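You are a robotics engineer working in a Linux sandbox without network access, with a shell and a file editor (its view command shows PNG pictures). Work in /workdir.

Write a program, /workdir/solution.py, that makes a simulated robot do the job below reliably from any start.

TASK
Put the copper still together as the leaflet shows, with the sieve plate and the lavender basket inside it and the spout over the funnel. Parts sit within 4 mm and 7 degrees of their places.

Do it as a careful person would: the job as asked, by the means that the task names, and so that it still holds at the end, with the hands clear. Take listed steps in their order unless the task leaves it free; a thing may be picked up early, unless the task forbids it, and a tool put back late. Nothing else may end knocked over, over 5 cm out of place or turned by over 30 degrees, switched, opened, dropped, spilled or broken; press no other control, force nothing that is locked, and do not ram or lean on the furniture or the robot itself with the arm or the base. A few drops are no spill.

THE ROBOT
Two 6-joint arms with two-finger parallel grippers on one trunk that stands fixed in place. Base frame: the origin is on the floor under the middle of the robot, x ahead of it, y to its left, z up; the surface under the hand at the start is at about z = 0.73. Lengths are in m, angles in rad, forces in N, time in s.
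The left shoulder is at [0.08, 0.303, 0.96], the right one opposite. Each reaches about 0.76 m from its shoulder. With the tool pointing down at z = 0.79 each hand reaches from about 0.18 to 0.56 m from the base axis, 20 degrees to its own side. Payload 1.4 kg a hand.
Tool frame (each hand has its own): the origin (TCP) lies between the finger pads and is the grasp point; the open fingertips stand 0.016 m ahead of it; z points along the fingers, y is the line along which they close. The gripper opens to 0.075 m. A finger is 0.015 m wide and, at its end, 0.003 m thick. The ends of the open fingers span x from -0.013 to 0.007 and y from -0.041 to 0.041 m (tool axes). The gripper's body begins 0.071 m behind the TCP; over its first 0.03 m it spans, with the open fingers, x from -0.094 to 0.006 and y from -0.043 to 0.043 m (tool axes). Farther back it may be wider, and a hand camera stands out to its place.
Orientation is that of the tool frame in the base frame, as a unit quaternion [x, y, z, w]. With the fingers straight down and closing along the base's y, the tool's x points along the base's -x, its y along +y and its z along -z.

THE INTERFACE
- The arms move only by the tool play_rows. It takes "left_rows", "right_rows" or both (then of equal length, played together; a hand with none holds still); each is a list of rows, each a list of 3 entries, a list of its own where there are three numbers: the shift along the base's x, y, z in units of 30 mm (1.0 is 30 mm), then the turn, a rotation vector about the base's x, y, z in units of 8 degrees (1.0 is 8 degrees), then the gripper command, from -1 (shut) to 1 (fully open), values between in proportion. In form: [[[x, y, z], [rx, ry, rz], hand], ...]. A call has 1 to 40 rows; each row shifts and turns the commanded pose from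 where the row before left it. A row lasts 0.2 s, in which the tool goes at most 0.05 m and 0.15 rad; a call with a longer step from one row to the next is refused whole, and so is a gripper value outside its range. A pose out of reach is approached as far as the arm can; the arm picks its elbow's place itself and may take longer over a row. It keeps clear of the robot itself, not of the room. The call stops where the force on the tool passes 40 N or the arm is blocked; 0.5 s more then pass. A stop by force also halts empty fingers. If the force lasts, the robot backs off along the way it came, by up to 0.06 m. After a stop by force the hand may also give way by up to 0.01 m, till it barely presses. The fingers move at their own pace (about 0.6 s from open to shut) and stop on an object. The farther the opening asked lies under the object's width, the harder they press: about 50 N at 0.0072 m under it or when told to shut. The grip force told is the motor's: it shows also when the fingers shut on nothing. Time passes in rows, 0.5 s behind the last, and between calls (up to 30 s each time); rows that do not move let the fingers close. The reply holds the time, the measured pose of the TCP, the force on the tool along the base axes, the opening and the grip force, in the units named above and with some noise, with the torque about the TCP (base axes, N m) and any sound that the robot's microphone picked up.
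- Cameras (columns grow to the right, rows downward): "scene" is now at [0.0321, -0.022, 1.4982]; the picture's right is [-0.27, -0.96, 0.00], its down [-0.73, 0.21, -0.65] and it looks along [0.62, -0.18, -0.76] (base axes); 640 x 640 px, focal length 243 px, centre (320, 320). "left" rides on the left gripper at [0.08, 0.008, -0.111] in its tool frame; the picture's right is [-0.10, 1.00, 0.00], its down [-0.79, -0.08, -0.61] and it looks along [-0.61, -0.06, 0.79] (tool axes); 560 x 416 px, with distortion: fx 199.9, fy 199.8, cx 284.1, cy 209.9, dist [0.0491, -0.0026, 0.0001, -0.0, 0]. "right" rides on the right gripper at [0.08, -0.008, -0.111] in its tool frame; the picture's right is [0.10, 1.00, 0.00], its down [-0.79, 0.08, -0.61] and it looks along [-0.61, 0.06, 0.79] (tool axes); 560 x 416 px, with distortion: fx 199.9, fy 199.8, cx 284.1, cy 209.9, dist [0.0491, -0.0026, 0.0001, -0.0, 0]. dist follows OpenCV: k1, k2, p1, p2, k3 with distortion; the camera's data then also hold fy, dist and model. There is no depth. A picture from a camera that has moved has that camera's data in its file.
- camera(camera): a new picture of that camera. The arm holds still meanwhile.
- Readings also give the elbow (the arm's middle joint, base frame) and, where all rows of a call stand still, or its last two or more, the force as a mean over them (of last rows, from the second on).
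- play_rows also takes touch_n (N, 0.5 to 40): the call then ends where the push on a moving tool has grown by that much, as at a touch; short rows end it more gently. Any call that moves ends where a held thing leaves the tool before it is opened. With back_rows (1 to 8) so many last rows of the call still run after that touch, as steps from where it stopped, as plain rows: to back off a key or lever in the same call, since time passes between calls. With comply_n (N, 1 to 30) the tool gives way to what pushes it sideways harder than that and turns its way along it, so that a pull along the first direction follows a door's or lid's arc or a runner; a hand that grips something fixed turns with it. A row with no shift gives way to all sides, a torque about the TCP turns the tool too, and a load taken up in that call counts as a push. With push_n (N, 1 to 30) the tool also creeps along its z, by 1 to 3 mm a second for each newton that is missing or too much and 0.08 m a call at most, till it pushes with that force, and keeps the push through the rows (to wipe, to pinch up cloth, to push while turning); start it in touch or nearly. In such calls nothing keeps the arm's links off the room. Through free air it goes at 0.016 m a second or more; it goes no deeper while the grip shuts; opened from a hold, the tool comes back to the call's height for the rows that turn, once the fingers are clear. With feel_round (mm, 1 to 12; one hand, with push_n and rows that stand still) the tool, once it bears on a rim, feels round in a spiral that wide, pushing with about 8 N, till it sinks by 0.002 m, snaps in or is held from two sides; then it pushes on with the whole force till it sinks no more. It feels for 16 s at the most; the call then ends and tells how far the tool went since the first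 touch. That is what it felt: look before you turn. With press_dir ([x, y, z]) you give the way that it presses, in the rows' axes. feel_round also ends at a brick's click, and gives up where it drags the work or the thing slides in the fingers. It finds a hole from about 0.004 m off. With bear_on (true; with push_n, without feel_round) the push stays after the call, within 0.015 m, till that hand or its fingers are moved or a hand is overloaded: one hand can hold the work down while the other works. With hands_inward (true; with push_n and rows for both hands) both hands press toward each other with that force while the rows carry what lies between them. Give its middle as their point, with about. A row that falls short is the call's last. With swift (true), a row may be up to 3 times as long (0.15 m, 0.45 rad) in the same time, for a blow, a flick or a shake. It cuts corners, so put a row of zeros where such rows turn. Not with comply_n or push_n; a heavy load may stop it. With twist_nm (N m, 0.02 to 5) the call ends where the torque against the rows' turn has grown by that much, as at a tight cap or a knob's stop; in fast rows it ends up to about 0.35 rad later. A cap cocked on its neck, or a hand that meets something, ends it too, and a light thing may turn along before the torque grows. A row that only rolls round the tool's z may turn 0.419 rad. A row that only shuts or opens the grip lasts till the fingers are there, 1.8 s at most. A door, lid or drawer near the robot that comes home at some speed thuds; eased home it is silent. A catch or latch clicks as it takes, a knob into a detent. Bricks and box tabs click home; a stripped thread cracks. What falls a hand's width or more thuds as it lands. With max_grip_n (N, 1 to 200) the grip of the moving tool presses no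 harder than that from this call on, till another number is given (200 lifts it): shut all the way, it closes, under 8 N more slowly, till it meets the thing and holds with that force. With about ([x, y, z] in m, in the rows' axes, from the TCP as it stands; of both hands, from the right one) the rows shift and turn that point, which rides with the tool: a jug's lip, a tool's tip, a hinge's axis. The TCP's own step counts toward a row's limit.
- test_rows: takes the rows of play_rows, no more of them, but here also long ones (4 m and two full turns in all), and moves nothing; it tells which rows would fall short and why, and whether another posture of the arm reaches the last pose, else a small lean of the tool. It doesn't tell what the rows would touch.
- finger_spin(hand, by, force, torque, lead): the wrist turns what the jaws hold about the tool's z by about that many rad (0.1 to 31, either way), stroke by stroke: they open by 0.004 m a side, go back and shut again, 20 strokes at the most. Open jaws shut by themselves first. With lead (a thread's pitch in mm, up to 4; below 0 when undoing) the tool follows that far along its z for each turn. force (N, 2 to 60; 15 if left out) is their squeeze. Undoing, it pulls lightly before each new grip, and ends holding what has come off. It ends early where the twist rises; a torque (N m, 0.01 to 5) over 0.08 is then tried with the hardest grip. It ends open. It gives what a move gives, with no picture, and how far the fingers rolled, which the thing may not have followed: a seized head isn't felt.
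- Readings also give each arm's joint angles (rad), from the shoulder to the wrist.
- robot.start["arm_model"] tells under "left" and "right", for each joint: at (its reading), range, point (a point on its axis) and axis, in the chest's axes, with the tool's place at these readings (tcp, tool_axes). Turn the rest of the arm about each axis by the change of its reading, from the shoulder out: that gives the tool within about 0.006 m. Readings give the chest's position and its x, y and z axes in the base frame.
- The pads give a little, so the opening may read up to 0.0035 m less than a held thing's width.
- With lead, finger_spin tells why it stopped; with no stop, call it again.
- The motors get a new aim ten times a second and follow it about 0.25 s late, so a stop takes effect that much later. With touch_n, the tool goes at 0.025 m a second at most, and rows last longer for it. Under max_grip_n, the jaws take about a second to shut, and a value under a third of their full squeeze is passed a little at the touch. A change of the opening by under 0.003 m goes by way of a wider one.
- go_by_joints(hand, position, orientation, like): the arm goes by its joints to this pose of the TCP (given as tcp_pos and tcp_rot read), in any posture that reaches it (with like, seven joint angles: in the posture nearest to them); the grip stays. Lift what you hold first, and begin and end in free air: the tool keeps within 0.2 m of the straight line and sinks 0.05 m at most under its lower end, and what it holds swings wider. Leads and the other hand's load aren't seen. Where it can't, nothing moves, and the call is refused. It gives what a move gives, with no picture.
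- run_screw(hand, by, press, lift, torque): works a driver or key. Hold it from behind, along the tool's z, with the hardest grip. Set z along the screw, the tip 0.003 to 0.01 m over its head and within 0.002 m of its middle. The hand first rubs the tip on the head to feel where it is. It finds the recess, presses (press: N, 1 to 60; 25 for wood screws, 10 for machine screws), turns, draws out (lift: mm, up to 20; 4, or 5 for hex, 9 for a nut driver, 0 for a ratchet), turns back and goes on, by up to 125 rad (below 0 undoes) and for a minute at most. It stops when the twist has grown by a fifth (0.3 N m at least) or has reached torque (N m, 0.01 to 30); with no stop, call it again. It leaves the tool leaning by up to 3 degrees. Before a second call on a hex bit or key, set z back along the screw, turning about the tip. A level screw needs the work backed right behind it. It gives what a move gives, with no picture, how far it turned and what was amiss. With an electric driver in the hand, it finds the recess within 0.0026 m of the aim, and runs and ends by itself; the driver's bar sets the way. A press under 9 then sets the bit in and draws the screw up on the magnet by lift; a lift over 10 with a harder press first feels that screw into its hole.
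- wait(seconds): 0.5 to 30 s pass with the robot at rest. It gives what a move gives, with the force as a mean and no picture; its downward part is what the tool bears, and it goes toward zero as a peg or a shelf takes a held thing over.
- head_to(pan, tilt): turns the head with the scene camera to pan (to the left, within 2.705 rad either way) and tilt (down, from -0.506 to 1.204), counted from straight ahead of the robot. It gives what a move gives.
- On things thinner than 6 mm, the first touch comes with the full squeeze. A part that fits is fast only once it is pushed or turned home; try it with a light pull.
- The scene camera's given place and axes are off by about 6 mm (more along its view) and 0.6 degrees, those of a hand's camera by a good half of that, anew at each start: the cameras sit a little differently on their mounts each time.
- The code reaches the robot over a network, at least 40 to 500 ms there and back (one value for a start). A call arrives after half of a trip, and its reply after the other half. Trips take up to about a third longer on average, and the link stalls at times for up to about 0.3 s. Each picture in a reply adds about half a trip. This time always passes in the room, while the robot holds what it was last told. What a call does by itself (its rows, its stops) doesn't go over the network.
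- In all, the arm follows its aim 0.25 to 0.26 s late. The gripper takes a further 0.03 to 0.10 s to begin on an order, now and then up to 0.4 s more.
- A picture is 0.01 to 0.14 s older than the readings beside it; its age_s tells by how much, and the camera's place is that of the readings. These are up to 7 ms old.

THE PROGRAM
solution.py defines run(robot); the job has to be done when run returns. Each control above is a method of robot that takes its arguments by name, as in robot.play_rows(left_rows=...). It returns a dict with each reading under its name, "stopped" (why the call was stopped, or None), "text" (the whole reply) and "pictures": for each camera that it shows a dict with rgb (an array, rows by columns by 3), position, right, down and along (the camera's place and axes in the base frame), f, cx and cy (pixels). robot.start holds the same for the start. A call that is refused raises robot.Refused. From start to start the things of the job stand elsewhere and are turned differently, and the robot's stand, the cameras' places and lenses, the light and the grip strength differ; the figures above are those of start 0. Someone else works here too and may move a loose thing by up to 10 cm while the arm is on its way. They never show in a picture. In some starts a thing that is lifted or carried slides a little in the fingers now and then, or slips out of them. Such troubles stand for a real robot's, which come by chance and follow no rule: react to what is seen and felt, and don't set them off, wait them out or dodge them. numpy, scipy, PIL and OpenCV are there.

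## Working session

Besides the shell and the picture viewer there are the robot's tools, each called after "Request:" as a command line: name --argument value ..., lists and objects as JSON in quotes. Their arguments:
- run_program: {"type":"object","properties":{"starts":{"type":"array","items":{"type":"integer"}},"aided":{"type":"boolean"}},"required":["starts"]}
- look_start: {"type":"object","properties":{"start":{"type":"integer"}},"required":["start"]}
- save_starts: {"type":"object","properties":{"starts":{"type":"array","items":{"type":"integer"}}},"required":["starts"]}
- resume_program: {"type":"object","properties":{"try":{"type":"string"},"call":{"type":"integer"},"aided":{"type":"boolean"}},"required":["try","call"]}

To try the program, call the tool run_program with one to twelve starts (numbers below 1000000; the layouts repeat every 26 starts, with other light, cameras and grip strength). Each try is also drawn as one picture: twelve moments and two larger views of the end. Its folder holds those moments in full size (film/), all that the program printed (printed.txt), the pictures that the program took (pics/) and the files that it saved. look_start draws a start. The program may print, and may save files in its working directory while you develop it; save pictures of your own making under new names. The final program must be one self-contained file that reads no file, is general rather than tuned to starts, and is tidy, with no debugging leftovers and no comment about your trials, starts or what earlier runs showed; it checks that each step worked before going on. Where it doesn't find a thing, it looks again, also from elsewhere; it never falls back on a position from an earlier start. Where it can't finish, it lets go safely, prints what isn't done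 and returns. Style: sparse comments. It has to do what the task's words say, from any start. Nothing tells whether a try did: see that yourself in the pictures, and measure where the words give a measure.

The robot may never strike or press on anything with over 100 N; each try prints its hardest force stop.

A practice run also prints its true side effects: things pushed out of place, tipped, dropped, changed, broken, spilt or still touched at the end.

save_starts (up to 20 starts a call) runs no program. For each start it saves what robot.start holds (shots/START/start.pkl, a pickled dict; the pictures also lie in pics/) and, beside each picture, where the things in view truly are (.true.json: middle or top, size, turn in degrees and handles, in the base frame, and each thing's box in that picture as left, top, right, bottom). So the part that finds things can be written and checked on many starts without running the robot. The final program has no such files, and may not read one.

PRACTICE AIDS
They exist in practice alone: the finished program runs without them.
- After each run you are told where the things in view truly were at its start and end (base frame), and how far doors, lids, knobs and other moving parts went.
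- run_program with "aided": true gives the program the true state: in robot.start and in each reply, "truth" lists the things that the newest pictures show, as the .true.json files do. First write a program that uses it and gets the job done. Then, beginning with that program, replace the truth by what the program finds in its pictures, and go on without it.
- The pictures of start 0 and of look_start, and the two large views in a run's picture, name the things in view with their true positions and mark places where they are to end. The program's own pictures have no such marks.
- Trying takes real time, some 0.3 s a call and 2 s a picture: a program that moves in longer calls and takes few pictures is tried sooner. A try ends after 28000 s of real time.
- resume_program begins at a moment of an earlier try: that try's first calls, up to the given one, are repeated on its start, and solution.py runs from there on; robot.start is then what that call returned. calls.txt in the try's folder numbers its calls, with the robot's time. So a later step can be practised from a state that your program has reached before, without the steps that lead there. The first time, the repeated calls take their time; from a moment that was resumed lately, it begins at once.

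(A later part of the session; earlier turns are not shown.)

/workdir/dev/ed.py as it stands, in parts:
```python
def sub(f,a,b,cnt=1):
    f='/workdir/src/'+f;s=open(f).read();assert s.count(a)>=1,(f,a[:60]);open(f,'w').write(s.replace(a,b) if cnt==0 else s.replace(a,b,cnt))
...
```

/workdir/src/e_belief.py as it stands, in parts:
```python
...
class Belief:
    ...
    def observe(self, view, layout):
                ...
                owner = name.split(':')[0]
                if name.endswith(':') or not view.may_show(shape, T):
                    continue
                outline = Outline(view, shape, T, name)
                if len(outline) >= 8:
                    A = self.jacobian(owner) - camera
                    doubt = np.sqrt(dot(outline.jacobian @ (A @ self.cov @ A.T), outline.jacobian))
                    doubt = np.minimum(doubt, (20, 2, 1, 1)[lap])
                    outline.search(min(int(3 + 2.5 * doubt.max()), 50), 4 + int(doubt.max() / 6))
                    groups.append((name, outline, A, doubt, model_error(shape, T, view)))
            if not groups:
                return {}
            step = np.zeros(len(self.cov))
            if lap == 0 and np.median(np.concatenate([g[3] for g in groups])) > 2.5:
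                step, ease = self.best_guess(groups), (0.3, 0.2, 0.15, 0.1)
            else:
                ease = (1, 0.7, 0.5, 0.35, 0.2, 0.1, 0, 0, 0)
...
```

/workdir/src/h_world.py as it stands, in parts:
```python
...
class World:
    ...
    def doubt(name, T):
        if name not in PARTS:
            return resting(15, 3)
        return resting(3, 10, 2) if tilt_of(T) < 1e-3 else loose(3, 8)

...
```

```bash
cd /workdir; cat src/j_task.py | tail -n +331; cat dev/t_sv.py dev/t_sv2.py; cat dev/runsA dev/runsB
```

```text
            if height:
                self.glide(hand, shifted(belief.pose[name] @ grasp, 0.016 * Z))
            self.approach(hand, belief.pose[name] @ grasp, 0 * Z, -0.8 * MM, height + 2 * MM)
        self.doubted.discard(name)
        rig.set_opening(hand, 0, still=6, max_grip_n=SQUEEZE.get(name, 28))
        self.origin, self.gripped, self.unsure = belief.pose[name], rig.width(hand), False
        self.note('shut %.1f of %.1f' % (rig.width(hand) * 1e3, plan.width * 1e3), name, None, difference(belief.tool(hand), belief.pose[name] @ grasp))  #dev
        if abs(self.gripped - plan.width + MM) > 3.5 * MM:
            rig.set_opening(hand, min(plan.width + plan.spare, OPEN), still=4)
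            self.doubted.add(name)
            raise Setback(f'the {name} was not properly in the fingers')
        belief.hand_over(name, hand)
        self.world.seated.discard(name)
        self.slide(name, 0.3, 1, 0.4)
        for point in plan.axis:
            belief.centre_in_grip(name, point)
        if PARTS[name].ways == 4:
            belief.centre_in_grip(name, plan.axis[0] + 0.03 * np.rint(cross(Z, grasp[:3, 1])))
        self.rise(hand)
        self.look_at_load(name, 1.2, 1.2)
        self.note('lifted', name, self.last_view)  #dev

    def best_release(self, name, targets):
        """The one of these poses, or of their likes by symmetry, at which the held part is best let go of."""
        belief, hand = self.belief, self.belief.holder[name]
        arm, terrain = self.world.arm(hand), self.world.terrain()
        poses = (np.array(targets)[:, None] @ frame(R=spins(PARTS[name].ways or 48))).reshape(-1, 4, 4)
        tools = poses @ inv(belief.pose[name])
        rise = terrain.lift(apply(poses[0], SHAPES[name].cloud), 3) + 0.02
        q, margin = arm.joints(shifted(tools[None], np.array([1.5 * MM * Z, rise * Z])[:, None]))
        q, margin = q[0], margin.min(0)
        cost = strain(q, margin.clip(0)) + 2 * tools[:, 2, 2] + 6 * tools[:, 2, 1] ** 2
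        good = np.flatnonzero((margin > 0.02) & (tools[:, 2, 2] < 0.2))
        good = good[np.argsort(cost[good])[:400]]
        opening = min(self.span(hand) + LET_GO * self.spare, OPEN)
        cost = cost[good] + tightness(arm.room(terrain, q[good], opening) + 1.5 * MM)
        return poses[good[cost.argmin()]] if np.isfinite(cost).any() else None

    def put(self, name, target, final):
        """Lowers the held part into its seat, its holder or on to a free spot, and lets go once it is down."""
        world, belief, hand = self.world, self.belief, self.belief.holder[name]
        in_holder = name == 'swan' and tilt_of(target) < 0.2 and not self.unsure
        parent = PARTS[name].parent if final else 'cooler board' if in_holder else None
        planned, mouth = target @ inv(belief.pose[name]), world.terrain().lift(apply(target, SHAPES[name].cloud), 2)
        foot = 0.028 * Z * (name == 'swan') if parent else SHAPES[name].centre
        on_parent = inv(belief.pose[parent]) @ target if parent else None

        def place():
            pose = world.goal(name) if final else belief.pose[parent] @ on_parent if parent else target
            return spun(name, pose, planned @ belief.pose[name])

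        def aim(way=0 * Z):
            """The tool's pose with the part down, or tipped and set back to be drawn in; and the part's foot."""
            point = apply(belief.pose[name], foot)
            twist = np.r_[-3 * MM * way, TIPS.get(name, 4) * DEG * cross(Z, way)]
            return nudged(place() @ inv(belief.pose[name]) @ frame(point), twist) @ frame(-point), point

        def check(*spread):
            self.look_at_load(name, *spread)
            self.note({1.2: 'over', 0.2: 'near'}[spread[0]], name, self.last_view, difference(belief.tool(hand) @ frame(aim()[1]), aim()[0] @ frame(aim()[1])))  #dev
            if final and self.doubted & set(bearers(name)):
                raise Setback(f'the seat of the {name} has moved')
            if parent and self.unsure:
                raise Setback(f'the {name} has shifted in the fingers')

        self.travel(hand, self.joints_over(hand, aim()[0]))
        check(1.2, 0.8)
        if norm(difference(aim()[0], planned) * (1, 1, 1, 0.06, 0.06, 0.06)) > 0.012:
            raise Setback(f'the {name} has slid in the fingers')
        mouth += DANGLE * self.unsure
        square = PARTS[name].ways == 4
        sight = unit((aim()[0][:3, :3] @ (aim()[1] - MOUNT[hand][:3, 3])) * (1, 1, 0))
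        ways = turns(2, np.array([45, 225, 135, 315, 45] if square else [0, 180, 45, 225, 135]) * DEG) @ sight
        for way in [*ways, 0 * Z] if parent and square else [0 * Z, *ways]:
            self.glide(hand, shifted(aim(way)[0], (mouth + 0.02) * Z))
            self.approach(hand, *aim(way), mouth + 0.014, mouth + 0.03)
            for height in (0.011, 4 * MM) if parent else (5 * MM,):
                check(0.2, 0.3, 0.1)
                self.approach(hand, *aim(way), -1, mouth + height)
            self.note('aligned', name, None, difference(belief.tool(hand) @ frame(aim()[1]), aim(way)[0] @ frame(aim()[1])))  #dev
            self.trace = []  #dev
            gap, push = self.press(hand, *aim(way), mouth)
            if way.any():
                gap, push = self.press(hand, *aim(), mouth, self.draw_in(hand, *aim(), way, push))
            self.note('pressed gap %.1f of %.1f %s' % (gap * 1e3, mouth * 1e3, ' '.join(self.trace)), name)  #dev
            if not parent or self.is_down(name, bearers(name) if final else [parent], place, gap, mouth, way.any()):
                eased = shifted(self.rig.pose(hand), np.clip(push - 0.3, 0, 4) * MM * Z)
                self.guard(hand, self.rig.play(hand, [eased]))
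                self.let_go(name, place(), parent)
                return True
        self.rise(hand)
        return False

    def is_down(self, name, supports, place, gap, mouth, dragged):
        """Learns from the height at which the held part came to bear, and tells whether it is down in its place."""
        belief, deep = self.belief, -4.5 * MM < gap < 3.3 * MM
        for bearer in supports:
            belief.loosen(bearer, resting(0.6, 1, 0.2, 0.6) if bearer in PARTS else resting(0.5, 0.3))
        self.slide(name, 0.8, 1.5 if dragged else 0.8, 0.3 if gap < 3 * MM else 1)
        if gap > 3 * MM and abs(gap - mouth) < 4.5 * MM:
            belief.expect(name, shifted(belief.world(name), (mouth - gap) * Z), resting(99, 99, 1, 99), supports[0])
        if deep:
            belief.expect(name, place(), resting(1.5, 99, 1, 99), supports[0])
        if gap < 5 * MM:
            self.look_at_load(name, 0, 0, 0)
            self.note('down', name, self.last_view, difference(belief.world(name), place()))  #dev
        off = difference(belief.world(name), place())
        return deep and abs(off[2]) < 3.3 * MM and norm(off[:2]) < 5 * MM and norm(off[3:]) < 10 * DEG

    def release_width(self, hand):
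        """Shares the room between the inside and the outside of the fingers, which would wedge in a neck."""
        terrain, tool, width = self.world.terrain(), self.belief.tool(hand), self.rig.width(hand)

        def room(opening):
            fingers = np.vstack([shape.cloud + Y * side * opening / 2 for side, shape in FINGERS.items()])
            return min(terrain.room(apply(tool, fingers)).min() + 1.5 * MM, (opening - width - MM) / 2)

        return max(np.minimum(width + np.array([6.5, 8, 10, 13, 17, 22]) * MM, OPEN), key=room)

    def let_go(self, name, place, parent):
        belief, hand = self.belief, self.belief.holder[name]
        opening = self.release_width(hand)
        belief.hand_over(name, None)
        if not parent:
            belief.put(name, toppled(name, belief.pose[name]), resting(3, 3, 3, 1))
        belief.loosen(name, loose(2, 5))
        if parent:
            belief.expect(name, place, resting(1, 99, 0.5, 5) if name in WOBBLY else resting(1.5, 99, 0.7, 2.5), parent)
        self.rig.set_opening(hand, opening, still=5)
        self.rise(hand)
        view = self.rig.photo(hand)
        if name in WOBBLY:
            self.world.find_lean(name, view)
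        self.world.observe(view)
        self.note('left', name, view)  #dev
        self.inspect(name, [view], 3 if name in WOBBLY else 2, hand)

    def put_aside(self, name, planned=()):
        world, origin = self.world, self.origin
        terrain, present = world.terrain(), self.belief.world(name)[:3, :3]
        from_holder = name in SLOTS and tilt_of(origin) < 0.2
        back = [origin] * int(origin[2, 3] < TABLE + 0.04 and not from_holder and not world.collides(name, origin))
        as_it_is = [standing(name, R @ present, spot) for spot in world.free_spots(name, terrain) for R in spins(12)]
        stopovers = ([way[0] for way in batch] for batch in world.stopovers(name, origin, terrain))
        for targets in [as_it_is] if self.unsure else itertools.chain([planned, back], stopovers, [as_it_is]):
            target = self.best_release(name, targets) if targets else None
            if target is not None and self.put(name, target, False):
                return
        raise Setback(f'nowhere to put the {name}')

    def take(self, name, plan):
        """Takes a part as planned, if it is still where the plan has it."""
        belief, before = self.belief, self.belief.pose[name]
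        grasp, upright, was_in_place = inv(before) @ plan.grasp, tilt_of(before) < 3 * DEG, self.world.in_place(name)
        self.note('plan %s c%.1f%s lean %.0f %.0f %s' % (plan.hand, plan.cost, 'T' * (plan.spare < ROOMY), 180 - tilt_of(plan.grasp) / DEG, 180 - tilt_of(plan.target @ grasp) / DEG, plan.final or 'relay t%.0f' % (tilt_of(plan.target) / DEG)), name)  #dev
        self.spare, self.rig.opening[plan.hand] = plan.spare, min(plan.width + plan.spare, OPEN)
        belief.loosen(name, resting(1.5, 3) if upright else loose(2, 4))
        self.inspect(name, needed=1 if upright else 2, hand=plan.hand, near=self.joints_over(plan.hand, plan.grasp))
        if name in belief.pose and (was_in_place or not self.world.in_place(name)):
            belief.pose[name] = spun(name, belief.pose[name], before)
            if norm(difference(belief.pose[name] @ grasp, plan.grasp) * (1, 1, 1, 0.05, 0.05, 0.05)) < 0.008:
                self.pick(name, grasp, plan)

    def carry(self, name, shunned=None):
        """Brings a part to its seat or a step nearer to it, or else away from a point that it is to shun."""
        world, belief, wanted, planned = self.world, self.belief, shunned is None, []
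        self.tries[name] += 1
        if name not in belief.holder:
            plan = world.plan(name, wanted, shunned, 2 * max(self.tries[name] - 3, 0))
            crowder = world.crowder(name) if plan is None and wanted and self.tries[name] > 1 else None
            if plan:
                self.take(name, plan)
                planned = [] if plan.final else [plan.target]
            elif crowder:
                self.carry(crowder, belief.pose[name][:3, 3])
            else:
                self.doubted.add(name)
                raise Setback(f'no way to take the {name}')
        if name in belief.holder:
            target = self.best_release(name, [world.goal(name)]) if wanted and not planned and not self.unsure else None
            if target is None or not self.put(name, target, True):
                self.put_aside(name, planned)

    def back_off(self):
        for hand in HANDS.keys() - self.parked:
            arm = self.world.arm(hand)
            if not self.held(hand) and self.rig.opening[hand] == 0:
                self.rig.set_opening(hand, 0.03)
            if arm.room(self.world.terrain(), self.belief.joints(hand), self.span(hand), self.load(hand)) < 0.01:
                with contextlib.suppress(Setback):
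                    self.rise(hand)

    # The whole job

    def left_to_do(self):
        return [name for name in PARTS if not self.world.in_place(name)]

    def look_over(self):
        views = []
        for name in ('boiler', 'bucket', 'swan'):
            views.append(self.view_of(apply(self.belief.pose[name], SHAPES[name].centre), views[-1:]))
            self.note('final', name, views[-1])  #dev
        self.doubted.update(WOBBLY)
        self.checked = True

    def advance(self):
        """Does the next thing that is due."""
        world, belief = self.world, self.belief
        self.doubted &= belief.pose.keys() - belief.holder.keys()
        lost = [name for name in ('base', *PARTS) if name not in belief.pose]
        if self.doubted and 'base' not in lost:
            name = min(self.doubted, key=['base', *PARTS].index)
            self.tries[name, 'doubts'] += 1
            belief.loosen(name, resting(2, 1) if name == 'base' else loose(1.5, 3))
            self.inspect(name)
        elif lost:
            self.tries.update(lost)
            self.search(lost)
        elif not self.left_to_do():
            self.look_over()
        else:
            due, self.checked = self.left_to_do()[0], False
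            blocker = world.blocker(due)
            name = next(iter(belief.holder), blocker or due)
            self.carry(name, None if name == due and not blocker else belief.world(due)[:3, 3])

    def attempt(self, step, *arguments):
        try:
            step(*arguments)
        except Setback as setback:
            print('Setback:', setback)
            self.note('SETBACK %s' % setback, 'base')  #dev
            self.tries['setbacks'] += 0.3
            self.back_off()

    def clear_hands(self):
        """Puts down what is still held, if all else fails straight below the hand, and parks the arms."""
        for hand in HANDS:
            for _ in range(3):
                if self.held(hand):
                    self.attempt(self.put_aside, self.held(hand))
            if self.held(hand):
                self.rig.play(hand, shifted(self.rig.pose(hand), np.outer(np.arange(1, 36), -0.01 * Z)), touch_n=5)
                self.belief.hand_over(self.held(hand), None)
                self.rig.set_opening(hand, min(self.rig.width(hand) + ROOMY, OPEN), still=5)
                self.back_off()
        for hand in [*HANDS] * 2:
            self.attempt(self.park, hand)

    def build(self):
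        self.attempt(self.survey)
        while 'table' in self.belief.pose and max(self.tries.values(), default=0) < PATIENCE:
            if self.checked and not self.doubted and not self.left_to_do():
                break
            self.attempt(self.advance)
        self.clear_hands()
        print('Not done, these are not in place: ' + ', '.join(self.left_to_do()) if self.left_to_do()
              else 'The still is assembled.')


def run(robot):
    Builder(robot).build()
"""surveys again from recorded pictures"""
from replay import *
import core;core.DEBUG=True
import sys
class R2(Replay):
    class Refused(Exception):pass
def survey(d,parts=False):
    rb=R2(d);rb.P=sorted(rb.P,key=lambda f:int(f.split('/')[-1].split('_')[0]));b=Builder(rb);W=b.world;views=[];b.note=lambda *a:0
    while 1:
        n,k,r=rb.L[rb.k]
        if n!='camera': b.rig.take(getattr(rb,n)());continue
        v=b.rig.photo(k['camera']);views.append(v)
        if len(views)==1:
            v.fixed=v.blockers=W.robot_layout(v);c=[Clues(v)];W.find_fixtures(c);W.find_boards(c);W.find_cloth(c)
        elif v.name=='scene': break
    W.review(views);b.first=[v.seen for v in views];W.review(views);clues=[Clues(v) for v in views];W.find_fixtures(clues);W.find_boards(clues);W.review(views)
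    if parts: W.find_cloth(clues);W.find_parts(list(PARTS),clues);W.review(views)
    return b,views
def clar(seen):
    s=np.array([v for n,v in seen.items() if ':' not in n]).reshape(-1,2);return s[:,0]@s[:,1]/(s[:,1].sum()+1e-9)
if __name__=='__main__':
    TR=pickle.load(open('truths.pkl','rb'));out=[]
    for d in sys.argv[2:]:
        try: b,views=survey('/workdir/runs/'+d)
        except Exception as e: print(d,repr(e));continue
        B=b.belief;tr=TR[b.rig.robot.layout];g=np.mean([B.pose[n][:3,3]-truth_pose(tr[n])[:3,3] for n in ('base',)],0)
        out.append((d,g,{h:B.error[h].copy() for h in HANDS}))
        print(d,'gauge',(g[:2]*1e3).round(0),'first %.2f/%.2f'%(np.mean([clar(s) for s in b.first]),min(clar(s) for s in b.first if s)),'last %.2f/%.2f'%(np.mean([clar(v.seen) for v in views]),min(clar(v.seen) for v in views if v.seen)),*[' | Z%s S%s%s'%((e[ZEROS]/DEG).round(1),(e[STAND][:3]*1e3).round(0),(e[STAND][3:5]/DEG).round(1)) for e in (B.error[h] for h in HANDS)],flush=True)
    pickle.dump(out,open(sys.argv[1],'wb'))
from t_sv import *
TR=pickle.load(open('truths.pkl','rb'));lay=int(sys.argv[1].split('start')[1])%26;tr=TR[lay]
ob=World.observe
def observe(s,v):
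    e=lambda:{n[:4]:(difference(s.belief.pose[n],truth_pose(tr[n]))[[0,1,5]]*[1e3,1e3,57]).round(0).tolist() for n in ('base',) if n in s.belief.pose}
    e0=e();ob(s,v);print(v.name,'%.2f'%clar(v.seen),{k[:6]:'%.2f/%d'%x for k,x in v.seen.items() if ':' not in k},e0,e())
World.observe=observe
survey('/workdir/runs/'+sys.argv[1])
019_start0 019_start1 019_start12 019_start13 019_start14 019_start3 019_start8 019_start9 022_start11 022_start15 022_start17 024_start10 024_start16
024_start18 024_start19 024_start20 024_start21 024_start22 024_start23 025_start2 025_start24 025_start25 025_start4 025_start5 025_start6 026_start7
```

```bash
cd /workdir/dev; export OMP_NUM_THREADS=1 OPENBLAS_NUM_THREADS=1; cat ed.py core.py mk.py; python - <<'E'
from ed import *
sub(B,"4 + int(doubt.max() / 6))","4 if lap else 6)")
E
(time python t_sv2.py 022_start15 > /tmp/o1.txt 2>&1) 2>&1 | grep real & (python t_sv2.py 019_start8 > /tmp/o2.txt 2>&1); wait; cut -c1-220 /tmp/o1.txt; echo; cut -c1-220 /tmp/o2.txt
```

```text
def sub(f,a,b,cnt=1):
    f='/workdir/src/'+f;s=open(f).read();assert s.count(a)>=1,(f,a[:60]);open(f,'w').write(s.replace(a,b) if cnt==0 else s.replace(a,b,cnt))
def between(f,a,b,new):
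    f='/workdir/src/'+f;s=open(f).read();i=s.index(a);j=s.index(b,i) if b else len(s);open(f,'w').write(s[:i]+new+s[j:])
J,W,P,V,B,F,R='j_task.py','h_world.py','i_plan.py','d_view.py','e_belief.py','g_find.py','f_rig.py'
for _f in ['a_geom','b_arm','c_shapes','d_view','e_belief','f_rig','g_find','h_world','i_plan','j_task']: exec(compile(open(f'/workdir/src/{_f}.py').read(),_f+'.py','exec'))
np.set_printoptions(precision=4,suppress=True,linewidth=170)
"""joins src into one file without the practice hooks"""
import glob,sys
t=''.join(open(f).read() for f in sorted(glob.glob('/workdir/src/*.py')))
t=''.join(l for l in t.splitlines(True) if not l.rstrip().endswith('#dev'))
open(sys.argv[1],'w').write(t)
L=t.splitlines();print(len(L),'lines;',sum(len(l)>120 for l in L),'over 120')
real	0m20.669s
scene 0.67 {'table': '0.65/223', 'base': '0.73/168', 'leafle': '0.66/185', 'boiler': '0.65/112', 'cooler': '0.65/109'} {'base': [27.0, -16.0, 0.0]} {'base': [30.0, -13.0, -0.0]}
relock 0.42 -> 0.39
left 0.42 {'table': '0.21/88', 'base': '0.39/173', 'leafle': '0.56/73', 'boiler': '0.50/171', 'cooler': '0.26/8'} {'base': [30.0, -13.0, -0.0]} {'base': [36.0, -6.0, -1.0]}
relock 0.37 -> 0.46
left 0.37 {'table': '0.18/71', 'base': '0.36/96', 'leafle': '0.52/78', 'boiler': '0.38/142'} {'base': [36.0, -6.0, -1.0]} {'base': [34.0, -7.0, -1.0]}
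relock 0.28 -> 0.33
left 0.28 {'table': '0.15/79', 'base': '0.05/16', 'leafle': '0.57/75', 'boiler': '0.19/97'} {'base': [34.0, -7.0, -1.0]} {'base': [34.0, -7.0, -1.0]}
relock 0.23 -> 0.53
left 0.53 {'table': '0.13/55', 'base': '0.70/123', 'leafle': '0.55/132', 'boiler': '0.72/61', 'cooler': '0.35/80'} {'base': [34.0, -7.0, -1.0]} {'base': [34.0, -7.0, -1.0]}
relock 0.35 -> 0.67
left 0.67 {'table': '0.53/59', 'base': '0.77/346', 'leafle': '0.44/83', 'boiler': '0.57/142', 'cooler': '0.71/116'} {'base': [34.0, -7.0, -1.0]} {'base': [34.0, -7.0, -1.0]}
relock 0.42 -> 0.65
left 0.65 {'table': '0.39/66', 'base': '0.76/254', 'leafle': '0.24/18', 'boiler': '0.60/173', 'cooler': '0.67/100'} {'base': [34.0, -7.0, -1.0]} {'base': [33.0, -7.0, -1.0]}
right 0.60 {'table': '0.19/54', 'base': '0.73/261', 'leafle': '0.58/43', 'boiler': '0.52/85', 'cooler': '0.56/151'} {'base': [33.0, -7.0, -1.0]} {'base': [24.0, -7.0, -2.0]}
right 0.64 {'table': '0.52/37', 'base': '0.79/351', 'leafle': '0.25/96', 'boiler': '0.53/89', 'cooler': '0.62/154'} {'base': [24.0, -7.0, -2.0]} {'base': [25.0, -6.0, -2.0]}
right 0.57 {'table': '0.44/37', 'base': '0.81/89', 'leafle': '0.31/90', 'boiler': '0.75/41', 'cooler': '0.58/108'} {'base': [25.0, -6.0, -2.0]} {'base': [24.0, -6.0, -2.0]}
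right 0.61 {'table': '0.17/31', 'leafle': '0.70/55', 'cooler': '0.69/122'} {'base': [24.0, -6.0, -2.0]} {'base': [24.0, -5.0, -2.0]}
right 0.55 {'table': '0.23/38', 'base': '0.65/30', 'leafle': '0.35/90', 'cooler': '0.72/170'} {'base': [24.0, -5.0, -2.0]} {'base': [24.0, -6.0, -2.0]}
right 0.58 {'table': '0.24/34', 'base': '0.73/104', 'leafle': '0.16/55', 'cooler': '0.69/178'} {'base': [24.0, -6.0, -2.0]} {'base': [24.0, -6.0, -2.0]}
scene 0.66 {'table': '0.67/218', 'base': '0.74/168', 'leafle': '0.60/195', 'boiler': '0.65/112', 'cooler': '0.68/114'} {'base': [24.0, -6.0, -2.0]} {'base': [24.0, -6.0, -2.0]}
scene 0.66 {'table': '0.65/219', 'base': '0.73/168', 'leafle': '0.62/193', 'boiler': '0.65/113', 'cooler': '0.66/113'} {'base': [24.0, -6.0, -2.0]} {'base': [24.0, -6.0, -2.0]}
relock 0.42 -> 0.42
left 0.42 {'table': '0.38/82', 'base': '0.23/180', 'leafle': '0.61/71', 'boiler': '0.55/170'} {'base': [24.0, -6.0, -2.0]} {'base': [24.0, -4.0, -2.0]}
relock 0.44 -> 0.46
left 0.44 {'table': '0.45/65', 'base': '0.20/103', 'leafle': '0.62/92', 'boiler': '0.50/145'} {'base': [24.0, -4.0, -2.0]} {'base': [27.0, -2.0, -2.0]}
relock 0.38 -> 0.42
left 0.38 {'table': '0.45/71', 'base': '0.09/22', 'leafle': '0.54/83', 'boiler': '0.27/100'} {'base': [27.0, -2.0, -2.0]} {'base': [27.0, -1.0, -2.0]}
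relock 0.34 -> 0.40
left 0.34 {'table': '0.45/58', 'base': '0.15/201', 'leafle': '0.70/143', 'boiler': '0.14/70', 'cooler': '0.28/88'} {'base': [27.0, -1.0, -2.0]} {'base': [27.0, -2.0, -1.0]}
relock 0.33 -> 0.49
left 0.33 {'table': '0.45/62', 'base': '0.20/329', 'leafle': '0.73/79', 'boiler': '0.25/131', 'cooler': '0.46/128'} {'base': [27.0, -2.0, -1.0]} {'base': [27.0, -2.0, -2.0]}
relock 0.42 -> 0.41
left 0.42 {'table': '0.30/79', 'base': '0.26/205', 'leafle': '0.79/26', 'boiler': '0.46/160', 'cooler': '0.69/90'} {'base': [27.0, -2.0, -2.0]} {'base': [27.0, -2.0, -2.0]}
right 0.60 {'table': '0.38/52', 'base': '0.73/261', 'leafle': '0.24/63', 'boiler': '0.51/83', 'cooler': '0.64/148'} {'base': [27.0, -2.0, -2.0]} {'base': [24.0, -4.0, -2.0]}
right 0.63 {'table': '0.68/36', 'base': '0.77/353', 'leafle': '0.26/112', 'boiler': '0.47/79', 'cooler': '0.65/153'} {'base': [24.0, -4.0, -2.0]} {'base': [24.0, -4.0, -2.0]}
right 0.55 {'table': '0.43/35', 'base': '0.81/85', 'leafle': '0.27/101', 'boiler': '0.73/32', 'cooler': '0.58/108'} {'base': [24.0, -4.0, -2.0]} {'base': [24.0, -5.0, -2.0]}
right 0.66 {'table': '0.66/30', 'leafle': '0.59/72', 'cooler': '0.70/121'} {'base': [24.0, -5.0, -2.0]} {'base': [24.0, -5.0, -2.0]}
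right 0.62 {'table': '0.75/38', 'base': '0.68/32', 'leafle': '0.39/110', 'cooler': '0.74/169'} {'base': [24.0, -5.0, -2.0]} {'base': [24.0, -5.0, -2.0]}
right 0.63 {'table': '0.81/27', 'base': '0.70/104', 'leafle': '0.27/63', 'cooler': '0.69/177'} {'base': [24.0, -5.0, -2.0]} {'base': [24.0, -5.0, -2.0]}
scene 0.65 {'table': '0.67/218', 'base': '0.74/168', 'leafle': '0.60/206', 'boiler': '0.61/112', 'cooler': '0.65/114'} {'base': [24.0, -5.0, -2.0]} {'base': [24.0, -5.0, -2.0]}
scene 0.63 {'table': '0.65/220', 'base': '0.73/168', 'leafle': '0.61/207', 'boiler': '0.42/115', 'cooler': '0.67/113'} {'base': [22.0, -3.0, -2.0]} {'base': [21.0, -3.0, -2.0]}
relock 0.46 -> 0.46
left 0.46 {'table': '0.35/52', 'base': '0.23/179', 'leafle': '0.64/75', 'boiler': '0.65/188'} {'base': [21.0, -3.0, -2.0]} {'base': [18.0, -3.0, -1.0]}
left 0.50 {'table': '0.45/64', 'base': '0.23/102', 'leafle': '0.62/96', 'boiler': '0.62/136'} {'base': [18.0, -3.0, -1.0]} {'base': [18.0, -3.0, -1.0]}
left 0.51 {'table': '0.44/72', 'base': '0.12/20', 'leafle': '0.56/83', 'boiler': '0.61/82'} {'base': [18.0, -3.0, -1.0]} {'base': [18.0, -3.0, -1.0]}
relock 0.40 -> 0.41
left 0.40 {'table': '0.50/57', 'base': '0.13/197', 'leafle': '0.67/140', 'boiler': '0.75/55', 'cooler': '0.29/87'} {'base': [18.0, -3.0, -1.0]} {'base': [18.0, -3.0, -1.0]}
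relock 0.39 -> 0.40
left 0.39 {'table': '0.48/61', 'base': '0.22/330', 'leafle': '0.72/83', 'boiler': '0.51/112', 'cooler': '0.46/125'} {'base': [18.0, -3.0, -1.0]} {'base': [18.0, -3.0, -1.0]}
relock 0.45 -> 0.45
left 0.45 {'table': '0.37/76', 'base': '0.25/210', 'leafle': '0.74/28', 'boiler': '0.58/155', 'cooler': '0.68/89'} {'base': [18.0, -3.0, -1.0]} {'base': [18.0, -3.0, -1.0]}
right 0.60 {'table': '0.39/51', 'base': '0.74/261', 'leafle': '0.26/64', 'boiler': '0.43/83', 'cooler': '0.69/149'} {'base': [18.0, -3.0, -1.0]} {'base': [19.0, -3.0, -1.0]}
right 0.62 {'table': '0.69/35', 'base': '0.77/353', 'leafle': '0.26/115', 'boiler': '0.39/71', 'cooler': '0.65/154'} {'base': [19.0, -3.0, -1.0]} {'base': [19.0, -3.0, -1.0]}
right 0.52 {'table': '0.45/35', 'base': '0.82/86', 'leafle': '0.29/109', 'boiler': '0.27/16', 'cooler': '0.59/108'} {'base': [19.0, -3.0, -1.0]} {'base': [19.0, -4.0, -1.0]}
right 0.65 {'table': '0.64/31', 'leafle': '0.57/74', 'cooler': '0.70/122'} {'base': [19.0, -4.0, -1.0]} {'base': [18.0, -3.0, -1.0]}
right 0.61 {'table': '0.76/38', 'base': '0.71/32', 'leafle': '0.35/119', 'cooler': '0.73/169'} {'base': [18.0, -3.0, -1.0]} {'base': [18.0, -3.0, -1.0]}
right 0.63 {'table': '0.81/27', 'base': '0.71/104', 'leafle': '0.24/63', 'cooler': '0.70/177'} {'base': [18.0, -3.0, -1.0]} {'base': [18.0, -3.0, -1.0]}
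scene 0.62 {'table': '0.67/220', 'base': '0.74/168', 'leafle': '0.58/209', 'boiler': '0.41/115', 'cooler': '0.65/114'} {'base': [18.0, -3.0, -1.0]} {'base': [18.0, -3.0, -1.0]}

scene 0.70 {'table': '0.70/193', 'base': '0.67/156', 'leafle': '0.73/181', 'boiler': '0.67/117', 'cooler': '0.70/22'} {'base': [6.0, -3.0, -1.0]} {'base': [7.0, -5.0, -1.0]}
left 0.59 {'table': '0.73/66', 'base': '0.66/113', 'leafle': '0.63/26', 'boiler': '0.57/163', 'cooler': '0.44/93'} {'base': [7.0, -5.0, -1.0]} {'base': [4.0, -1.0, -0.0]}
left 0.62 {'table': '0.49/60', 'base': '0.69/217', 'leafle': '0.65/46', 'boiler': '0.61/182', 'cooler': '0.50/71'} {'base': [4.0, -1.0, -0.0]} {'base': [3.0, -0.0, -0.0]}
left 0.63 {'table': '0.54/58', 'base': '0.71/149', 'leafle': '0.62/119', 'boiler': '0.57/119', 'cooler': '0.77/18'} {'base': [3.0, -0.0, -0.0]} {'base': [3.0, -1.0, -0.0]}
left 0.65 {'table': '0.50/59', 'base': '0.71/214', 'leafle': '0.65/104', 'boiler': '0.65/109', 'cooler': '0.56/42'} {'base': [3.0, -1.0, -0.0]} {'base': [3.0, -1.0, -0.0]}
left 0.65 {'table': '0.54/64', 'base': '0.71/231', 'leafle': '0.65/98', 'boiler': '0.73/190', 'cooler': '0.42/93'} {'base': [3.0, -1.0, -0.0]} {'base': [3.0, -1.0, -0.0]}
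left 0.62 {'table': '0.72/98', 'base': '0.67/119', 'leafle': '0.65/26', 'boiler': '0.70/197', 'cooler': '0.32/110'} {'base': [3.0, -1.0, -0.0]} {'base': [3.0, -1.0, -0.0]}
right 0.61 {'table': '0.41/57', 'base': '0.76/244', 'leafle': '0.50/23', 'boiler': '0.70/110', 'cooler': '0.39/158'} {'base': [3.0, -1.0, -0.0]} {'base': [1.0, -1.0, -0.0]}
right 0.61 {'table': '0.45/47', 'base': '0.78/365', 'leafle': '0.32/10', 'boiler': '0.75/59', 'cooler': '0.34/229'} {'base': [1.0, -1.0, -0.0]} {'base': [1.0, -1.0, -0.0]}
right 0.63 {'table': '0.40/46', 'base': '0.80/229', 'leafle': '0.63/52', 'cooler': '0.41/136'} {'base': [1.0, -1.0, -0.0]} {'base': [1.0, -0.0, -0.0]}
relock 0.46 -> 0.41
right 0.46 {'table': '0.70/33', 'base': '0.76/36', 'leafle': '0.47/94', 'cooler': '0.32/143'} {'base': [1.0, -0.0, -0.0]} {'base': [1.0, -1.0, -0.0]}
right 0.54 {'table': '0.46/46', 'base': '0.79/179', 'leafle': '0.48/81', 'cooler': '0.36/214'} {'base': [1.0, -1.0, -0.0]} {'base': [1.0, -1.0, -0.0]}
right 0.58 {'table': '0.42/45', 'base': '0.77/222', 'leafle': '0.63/55', 'cooler': '0.37/173'} {'base': [1.0, -1.0, -0.0]} {'base': [1.0, -1.0, -0.0]}
scene 0.71 {'table': '0.72/188', 'base': '0.70/197', 'leafle': '0.73/181', 'boiler': '0.68/143', 'cooler': '0.67/24'} {'base': [1.0, -1.0, -0.0]} {'base': [1.0, -1.0, -0.0]}
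scene 0.70 {'table': '0.71/189', 'base': '0.68/186', 'leafle': '0.74/176', 'boiler': '0.68/143', 'cooler': '0.70/21'} {'base': [1.0, -1.0, -0.0]} {'base': [-1.0, -0.0, -0.0]}
left 0.61 {'table': '0.72/73', 'base': '0.66/128', 'leafle': '0.63/23', 'boiler': '0.60/256', 'cooler': '0.46/93'} {'base': [-1.0, -0.0, -0.0]} {'base': [-1.0, -1.0, -0.0]}
left 0.61 {'table': '0.51/60', 'base': '0.68/246', 'leafle': '0.62/61', 'boiler': '0.59/249', 'cooler': '0.51/71'} {'base': [-1.0, -1.0, -0.0]} {'base': [-1.0, -1.0, -0.0]}
left 0.63 {'table': '0.54/58', 'base': '0.69/182', 'leafle': '0.65/122', 'boiler': '0.54/148', 'cooler': '0.76/18'} {'base': [-1.0, -1.0, -0.0]} {'base': [-1.0, -1.0, -0.0]}
left 0.66 {'table': '0.49/59', 'base': '0.70/251', 'leafle': '0.69/102', 'boiler': '0.65/109', 'cooler': '0.56/42'} {'base': [-1.0, -1.0, -0.0]} {'base': [-1.0, -2.0, -0.0]}
left 0.65 {'table': '0.55/65', 'base': '0.71/249', 'leafle': '0.65/94', 'boiler': '0.72/190', 'cooler': '0.45/93'} {'base': [-1.0, -2.0, -0.0]} {'base': [-1.0, -3.0, -0.0]}
left 0.62 {'table': '0.74/99', 'base': '0.68/118', 'leafle': '0.64/25', 'boiler': '0.68/203', 'cooler': '0.35/110'} {'base': [-1.0, -3.0, -0.0]} {'base': [-1.0, -2.0, -0.0]}
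right 0.63 {'table': '0.54/58', 'base': '0.75/235', 'leafle': '0.67/43', 'boiler': '0.73/109', 'cooler': '0.41/152'} {'base': [-1.0, -2.0, -0.0]} {'base': [-0.0, -2.0, -0.0]}
right 0.61 {'table': '0.46/47', 'base': '0.77/354', 'leafle': '0.67/51', 'boiler': '0.75/56', 'cooler': '0.34/228'} {'base': [-0.0, -2.0, -0.0]} {'base': [-1.0, -2.0, -0.0]}
right 0.64 {'table': '0.37/45', 'base': '0.80/228', 'leafle': '0.73/92', 'cooler': '0.41/136'} {'base': [-1.0, -2.0, -0.0]} {'base': [-0.0, -1.0, -0.0]}
right 0.51 {'table': '0.54/34', 'base': '0.69/37', 'leafle': '0.64/126', 'cooler': '0.34/144'} {'base': [-0.0, -1.0, -0.0]} {'base': [0.0, -2.0, -0.0]}
right 0.56 {'table': '0.35/46', 'base': '0.79/179', 'leafle': '0.62/113', 'cooler': '0.38/214'} {'base': [0.0, -2.0, -0.0]} {'base': [0.0, -2.0, -0.0]}
right 0.58 {'table': '0.42/45', 'base': '0.76/213', 'leafle': '0.66/76', 'cooler': '0.38/172'} {'base': [0.0, -2.0, -0.0]} {'base': [0.0, -2.0, -0.0]}
scene 0.71 {'table': '0.71/190', 'base': '0.68/184', 'leafle': '0.75/200', 'boiler': '0.69/143', 'cooler': '0.69/25'} {'base': [0.0, -2.0, -0.0]} {'base': [0.0, -2.0, -0.0]}
scene 0.70 {'table': '0.70/189', 'base': '0.67/178', 'leafle': '0.75/194', 'boiler': '0.68/143', 'cooler': '0.61/44'} {'base': [-1.0, -1.0, -0.0]} {'base': [-1.0, -3.0, -0.0]}
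left 0.63 {'table': '0.71/74', 'base': '0.65/124', 'leafle': '0.75/23', 'boiler': '0.60/259', 'cooler': '0.61/85'} {'base': [-1.0, -3.0, -0.0]} {'base': [-0.0, -2.0, -0.0]}
left 0.63 {'table': '0.52/64', 'base': '0.67/241', 'leafle': '0.72/83', 'boiler': '0.58/266', 'cooler': '0.66/67'} {'base': [-0.0, -2.0, -0.0]} {'base': [-1.0, -2.0, -0.0]}
left 0.63 {'table': '0.53/58', 'base': '0.67/183', 'leafle': '0.71/147', 'boiler': '0.54/148', 'cooler': '0.77/21'} {'base': [-1.0, -2.0, -0.0]} {'base': [-1.0, -2.0, -0.0]}
left 0.67 {'table': '0.51/59', 'base': '0.70/250', 'leafle': '0.71/127', 'boiler': '0.66/109', 'cooler': '0.64/52'} {'base': [-1.0, -2.0, -0.0]} {'base': [-1.0, -2.0, -0.0]}
left 0.68 {'table': '0.54/73', 'base': '0.71/246', 'leafle': '0.70/106', 'boiler': '0.71/190', 'cooler': '0.63/83'} {'base': [-1.0, -2.0, -0.0]} {'base': [-1.0, -2.0, -0.0]}
left 0.68 {'table': '0.75/100', 'base': '0.68/118', 'leafle': '0.73/22', 'boiler': '0.69/203', 'cooler': '0.58/104'} {'base': [-1.0, -2.0, -0.0]} {'base': [-1.0, -2.0, -0.0]}
right 0.67 {'table': '0.59/56', 'base': '0.74/247', 'leafle': '0.69/40', 'boiler': '0.72/110', 'cooler': '0.58/194'} {'base': [-1.0, -2.0, -0.0]} {'base': [-1.0, -2.0, -0.0]}
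right 0.69 {'table': '0.52/50', 'base': '0.76/363', 'leafle': '0.68/54', 'boiler': '0.71/59', 'cooler': '0.59/170'} {'base': [-1.0, -2.0, -0.0]} {'base': [-2.0, -2.0, -0.0]}
right 0.69 {'table': '0.41/45', 'base': '0.79/230', 'leafle': '0.67/116', 'cooler': '0.64/128'} {'base': [-2.0, -2.0, -0.0]} {'base': [-2.0, -2.0, -0.0]}
right 0.56 {'table': '0.63/35', 'base': '0.66/37', 'leafle': '0.47/145', 'cooler': '0.61/126'} {'base': [-2.0, -2.0, -0.0]} {'base': [-2.0, -2.0, -0.0]}
right 0.67 {'table': '0.62/46', 'base': '0.76/179', 'leafle': '0.51/125', 'cooler': '0.69/160'} {'base': [-2.0, -2.0, -0.0]} {'base': [-1.0, -2.0, -0.0]}
right 0.70 {'table': '0.60/44', 'base': '0.75/218', 'leafle': '0.60/77', 'cooler': '0.71/173'} {'base': [-1.0, -2.0, -0.0]} {'base': [-1.0, -2.0, -0.0]}
scene 0.70 {'table': '0.70/190', 'base': '0.69/187', 'leafle': '0.73/218', 'boiler': '0.69/143', 'cooler': '0.64/41'} {'base': [-1.0, -2.0, -0.0]} {'base': [-2.0, -2.0, -0.0]}
```

```bash
cd /workdir/dev; export OMP_NUM_THREADS=1 OPENBLAS_NUM_THREADS=1; cat replay.py; sed -n 1,80p spy.py; sed -n 118,190p ../src/h_world.py
```

```text
from spy import *
from t_mount import stream
import glob,json,os
class Replay:
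    def __init__(s,d):
        s.L=stream(d+'/log.pkl');s.P=sorted(f for f in glob.glob(d+'/pics/*.png') if '/000_' not in f);s.k=0;s.p=0
        n=int(d.split('start')[1]);s.start=pickle.load(open(d+'/start.pkl' if os.path.exists(d+'/start.pkl') else f'/workdir/shots/{n}/start.pkl','rb'));s.layout=n%26
    def __getattr__(s,n):
        def f(**k):
            name,args,r=s.L[s.k];s.k+=1;r=dict(r);assert name==n,(name,n,s.k)
            if n=='camera':
                f=s.P[s.p];s.p+=1;j=json.load(open(f[:-3]+'json'));j['rgb']=cv2.imread(f)[...,::-1];r['pictures']={k['camera']:j}
            return r
        return f
def surveyed(d):
    b=Builder(Replay(d));keep={}
    f=b.world.find_parts
    def g(names,clues): keep['clues']=clues;keep['stage']=pickle.dumps(b.belief);f(names,clues)
    b.world.find_parts=g;b.survey();b.world.find_parts=f;return b,keep
if __name__=='__main__':
    import sys
    TR=pickle.load(open('truths.pkl','rb'))
    for d in sorted(glob.glob('/workdir/runs/'+sys.argv[1])):
        b,keep=surveyed(d);B=b.belief;tr=TR[b.rig.robot.layout];G=B.pose['base']@inv(truth_pose(tr['base']));out=d[-10:]
        for n in PARTS:
            if n not in B.pose: out+=' | %s T%d MISSING'%(n,tr[n]['tilt']);continue
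            T=B.pose[n];U=G@truth_pose(tr[n]);sh=SHAPES[n]
            e=norm(apply(T,sh.centre)-apply(U,sh.centre))*1e3 if not tr[n]['tilt'] or n!='bucket' else norm(apply(T,sh.centre)-apply(G,np.array(tr[n]['centre'])))*1e3
            a=tilt_of(T)/DEG;y=wrap(yaw_of(T)-yaw_of(U),2*np.pi/max(PARTS[n].ways,1))/DEG*(PARTS[n].ways>0 and not tr[n]['tilt'])
            if e>6 or abs(a-tr[n]['tilt'])>3 or abs(y)>4 or b.world.log[n][2]<.5: out+=' | %s e%.0f t%.0f/%d y%.0f s%.2f %.2f'%(n,e,a,tr[n]['tilt'],y,*b.world.log[n][:2])
        print(out,flush=True)
from core import *
import pickle,time,traceback,resource
from shapes0 import NAMES,truth_pose
from show import draw
class Spy:
    def __init__(s,r): s.r=r;s.Refused=r.Refused;s.start=r.start;s.truth={};pickle.dump(r.start,open('start.pkl','wb'));s.fresh={};s.log=open('log.pkl','wb');s.absorb(r.start);s.n=0
    def absorb(s,r):
        if r.get('truth'):
            s.fresh={NAMES.get(t['name'],t['name']):t for t in r['truth']};s.truth.update(s.fresh)
    def __getattr__(s,n):
        def f(**k):
            r=getattr(s.r,n)(**k);s.n+=1
            if n=='camera': s.absorb(r);s.last=r
            pickle.dump((n,k,{a:b for a,b in r.items() if a not in('pictures','truth')}),s.log);s.log.flush()
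            return r
        return f
class Dev(Builder):
    def __init__(s,robot):
        s.spy=Spy(robot);s.out=open('notes.txt','w');s.rec=open('rec.pkl','wb');s.t0=time.time();super().__init__(s.spy)
    def look(s,c): s.last_view=super().look(c);return s.last_view
    def say(s,*a): print(*a,file=s.out,flush=True)
    def note(s,tag,name,view=None,err=None):
        B=s.belief;h=B.holder.get(name) or (view.name if view is not None and view.name in HANDS else None)
        o='%3d %-8s %-9s'%(s.spy.n,name,tag)
        if err is not None: o+=' e%s'%' '.join('%.1f'%x for x in err[:3]*1e3)+' r%.1f'%(norm(err[3:])/DEG)
        if h: o+=' F%s w%.0f'%(' '.join('%.0f'%x for x in s.rig.reading[h+'_contact_force']),s.rig.width(h)*1e3)
        if view is not None:
            par=PARTS[name].parent if name in PARTS else 'base';F=s.spy.fresh
            o+=' | '+' '.join('%s %.2f/%d'%(n[:4],*view.seen[n]) for n in (name,par) if n in view.seen)
            low=['%s %.2f/%d'%(n,*v) for n,v in view.seen.items() if v[0]<.33 and v[1]>30 and n in PARTS and n!=name]
            if name in F and name in B.pose:
                mid=lambda n:np.array([{'bucket':.0185,'swan':-.0005}.get(n,0),0,F[n]['size'][2]/2])
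                ref=par if par in F and par in B.pose and norm(np.array(F[name]['centre'])-F[par]['centre'])<.15 else None
                if ref:
                    tru=np.array(F[name]['centre'])-F[par]['centre'];bel=apply(B.world(name),mid(name))-apply(B.world(par),mid(par))
                    o+=' | true %s t%d b-t %s t%.1f'%(' '.join('%.0f'%x for x in tru*1e3),F[name]['tilt'],' '.join('%.1f'%x for x in (bel-tru)*1e3),tilt_of(B.world(name))/DEG)
                else: o+=' | abs t%d b-t %s t%.1f'%(F[name]['tilt'],' '.join('%.1f'%x for x in (apply(B.world(name),mid(name))-F[name]['centre'])*1e3),tilt_of(B.world(name))/DEG)
            if low: o+=' LOW '+', '.join(low)
            cv2.imwrite('v%03d_%s_%s.jpg'%(s.spy.n,name,tag.split()[0]),draw(view,2)[::-1,::-1] if view.name in HANDS else draw(view,2))
            pickle.dump(dict(n=s.spy.n,tag=tag,name=name,pic={k:v for k,v in s.spy.last['pictures'][view.name].items() if k!='rgb'},cam=view.name,pose=view.pose,width=view.width,q=view.q,white=view.white,things={n:B.world(n) for n in B.pose},holder=dict(B.holder),tools={h:B.tool(h) for h in HANDS},truth=dict(s.spy.fresh),seen=view.seen),s.rec);s.rec.flush()
        s.say(o)
    def finish(s):
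        F=s.spy.truth;G=truth_pose(F['base']);o=''
        for n in PARTS:
            if n not in F: continue
            c=apply(G,drawn(n)+np.array([{'bucket':.0185,'swan':-.0005}.get(n,0),0,F[n]['size'][2]/2]));e=(F[n]['centre']-c)*1e3
            y=wrap(F[n]['yaw']-F['base']['yaw'],360/PARTS[n].ways) if PARTS[n].ways else 0
            o+=' %s%.1f'%(n[:2],norm(e))+('t%d'%F[n]['tilt'] if F[n]['tilt']>1 else '')+('y%d'%y if abs(y)>1 else '')+('z%.0f'%e[2] if abs(e[2])>1.6 else '')
        s.say('999 FINAL'+o)
        print('calls',s.spy.n,'real %.0f cpu %.0f mem %d'%(time.time()-s.t0,time.process_time(),resource.getrusage(0).ru_maxrss/1e3))
def go(robot,cls=Dev):
    d=cls(robot)
    try: d.build()
    except Exception: print(traceback.format_exc()[-700:])
    d.finish()
class Dropper(Dev):
    """practice only: lets go of some parts half way, to exercise the recovery"""
    def __init__(s,robot,names):
        super().__init__(robot);s.rng=np.random.default_rng(int(robot.start['pictures']['scene']['rgb'].sum()));s.todo=set(names(s.rng));follow=s.rig.follow
        def f(hand,route,*a,**k):
            n=s.held(hand)
            if n not in s.todo: return follow(hand,route,*a,**k)
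            s.todo.discard(n);q=s.belief.q[hand];follow(hand,[q+(route[0]-q)*s.rng.uniform(.15,.7)])
            s.note('DROP at %s'%s.belief.world(n)[:3,3].round(2),n);s.rig.set_opening(hand,min(s.rig.width(hand)+.03,OPEN),still=4);s.rig.set_opening(hand,0,still=5)
            return follow(hand,route,*a,**k)
        s.rig.follow=f
            belief.advance(hand, now[hand])

    @staticmethod
    def doubt(name, T):
        if name not in PARTS:
            return resting(15, 3)
        return resting(3, 10, 2) if tilt_of(T) < 1e-3 else loose(3, 8)

    def explain(self, clues, without=()):
        things = [(n, SHAPES[n], T) for n, T in self.belief.pose.items() if n not in (*without, *self.belief.holder)]
        for clue in clues:
            clue.explain(things + clue.view.fixed)

    def places(self, step, heights):
        return grid(self.belief.pose['table'][:2, 3] - (0.07, 0), (0.28, 0.53), step, TABLE + np.array(heights))

    def find_fixtures(self, clues, names=('table', 'base', 'leaflet')):
        """Finds those of these large things that are not known yet, and tells whether all are known now."""
        belief = self.belief
        for name in [name for name in names if name not in belief.pose]:
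            self.explain(clues)
            if name == 'table':
                spots, rotations = grid((0.55, -0.15), (0.2, 0.3), 0.05, [0]).reshape(-1, 3)[:, :2], spins(1)
            elif 'table' not in belief.pose:
                break
            elif name == 'leaflet':
                spots = grid(belief.pose['table'][:2, 3] + (0.2, -0.1), (0.1, 0.3), 0.05, [0]).reshape(-1, 3)[:, :2]
                rotations = turns(2, np.arange(-120, -59, 6) * DEG)
            else:
                spots, rotations = seeds(SHAPES[name], clues, self.places(0.005, [0.014]), 5), spins(60)
            found = candidates(SHAPES[name], clues, spots, rotations, lambda spot: [0], resting(10, 4), 5)
            if found and found[0][0] > (SURE if name != 'table' else 0.2):
                belief.put(name, flat(*found[0][2][:2, 3], TABLE, yaw_of(found[0][2])), resting(15, 3))
        return all(name in belief.pose for name in names)

    def follow_base(self):
        """The base was found in a new place: what is seated on it has gone along."""
        belief = self.belief
        if 'base' in belief.last_seen:
            move = belief.pose['base'] @ inv(belief.last_seen.pop('base'))
            for name in self.seated & self.resting_parts().keys():
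                belief.put(name, move @ belief.pose[name], loose(3, 1))

    def find_boards(self, clues):
        self.explain(clues, BOARDS)
        places = self.places(0.005, [0.014])[:, :, 0]
        wood = ground_map(clues, places, LIKENESS[PINE] - LIKENESS[GREY])
        left = places[..., 1] > self.belief.pose['table'][1, 3]
        for name, side in zip(BOARDS, (left, ~left)):
            spot, R = best_patch(wood * side, places, (0.1, 0.145))
            rotations = [R @ turns(2, (half + a) * DEG) for half in (0, 180) for a in (-3, 0, 3)]
            found = candidates(SHAPES[name], clues, [spot], rotations, lambda spot: [0], resting(10, 4), 4, 8)
            if found and found[0][0] > SURE:
                ways = [flat(*found[0][2][:2, 3], TABLE, yaw_of(found[0][2]) + half) for half in (0, np.pi)]
                self.belief.put(name, max(ways, key=lambda T: self.holders_filled(T, clues)), resting(15, 3))

    @staticmethod
    def holders_filled(board, clues):
        """The evidence for parts in the holders of a board at this pose, which tells its ends apart."""
        evidence = 0
        for name, slot in SLOTS.items():
            T = board @ frame(slot)
            views = [c.view for c in best_views(clues, T[:3, 3] + 0.04 * Z, 5)]
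            evidence += fit(SHAPES[name], T, resting(4, 3, 2), views)[1]
        return evidence

    def homes(self, name):
        """The holder and the seat in which a part may be."""
        pose = self.belief.pose
        slot = [apply(pose['cooler board'], np.array(SLOTS[name]))] if name in SLOTS and 'cooler board' in pose else []
        return slot + ([self.goal(name)[:3, 3]] if self.ready_for(name) else [])

    def floors(self, name, spot):
```

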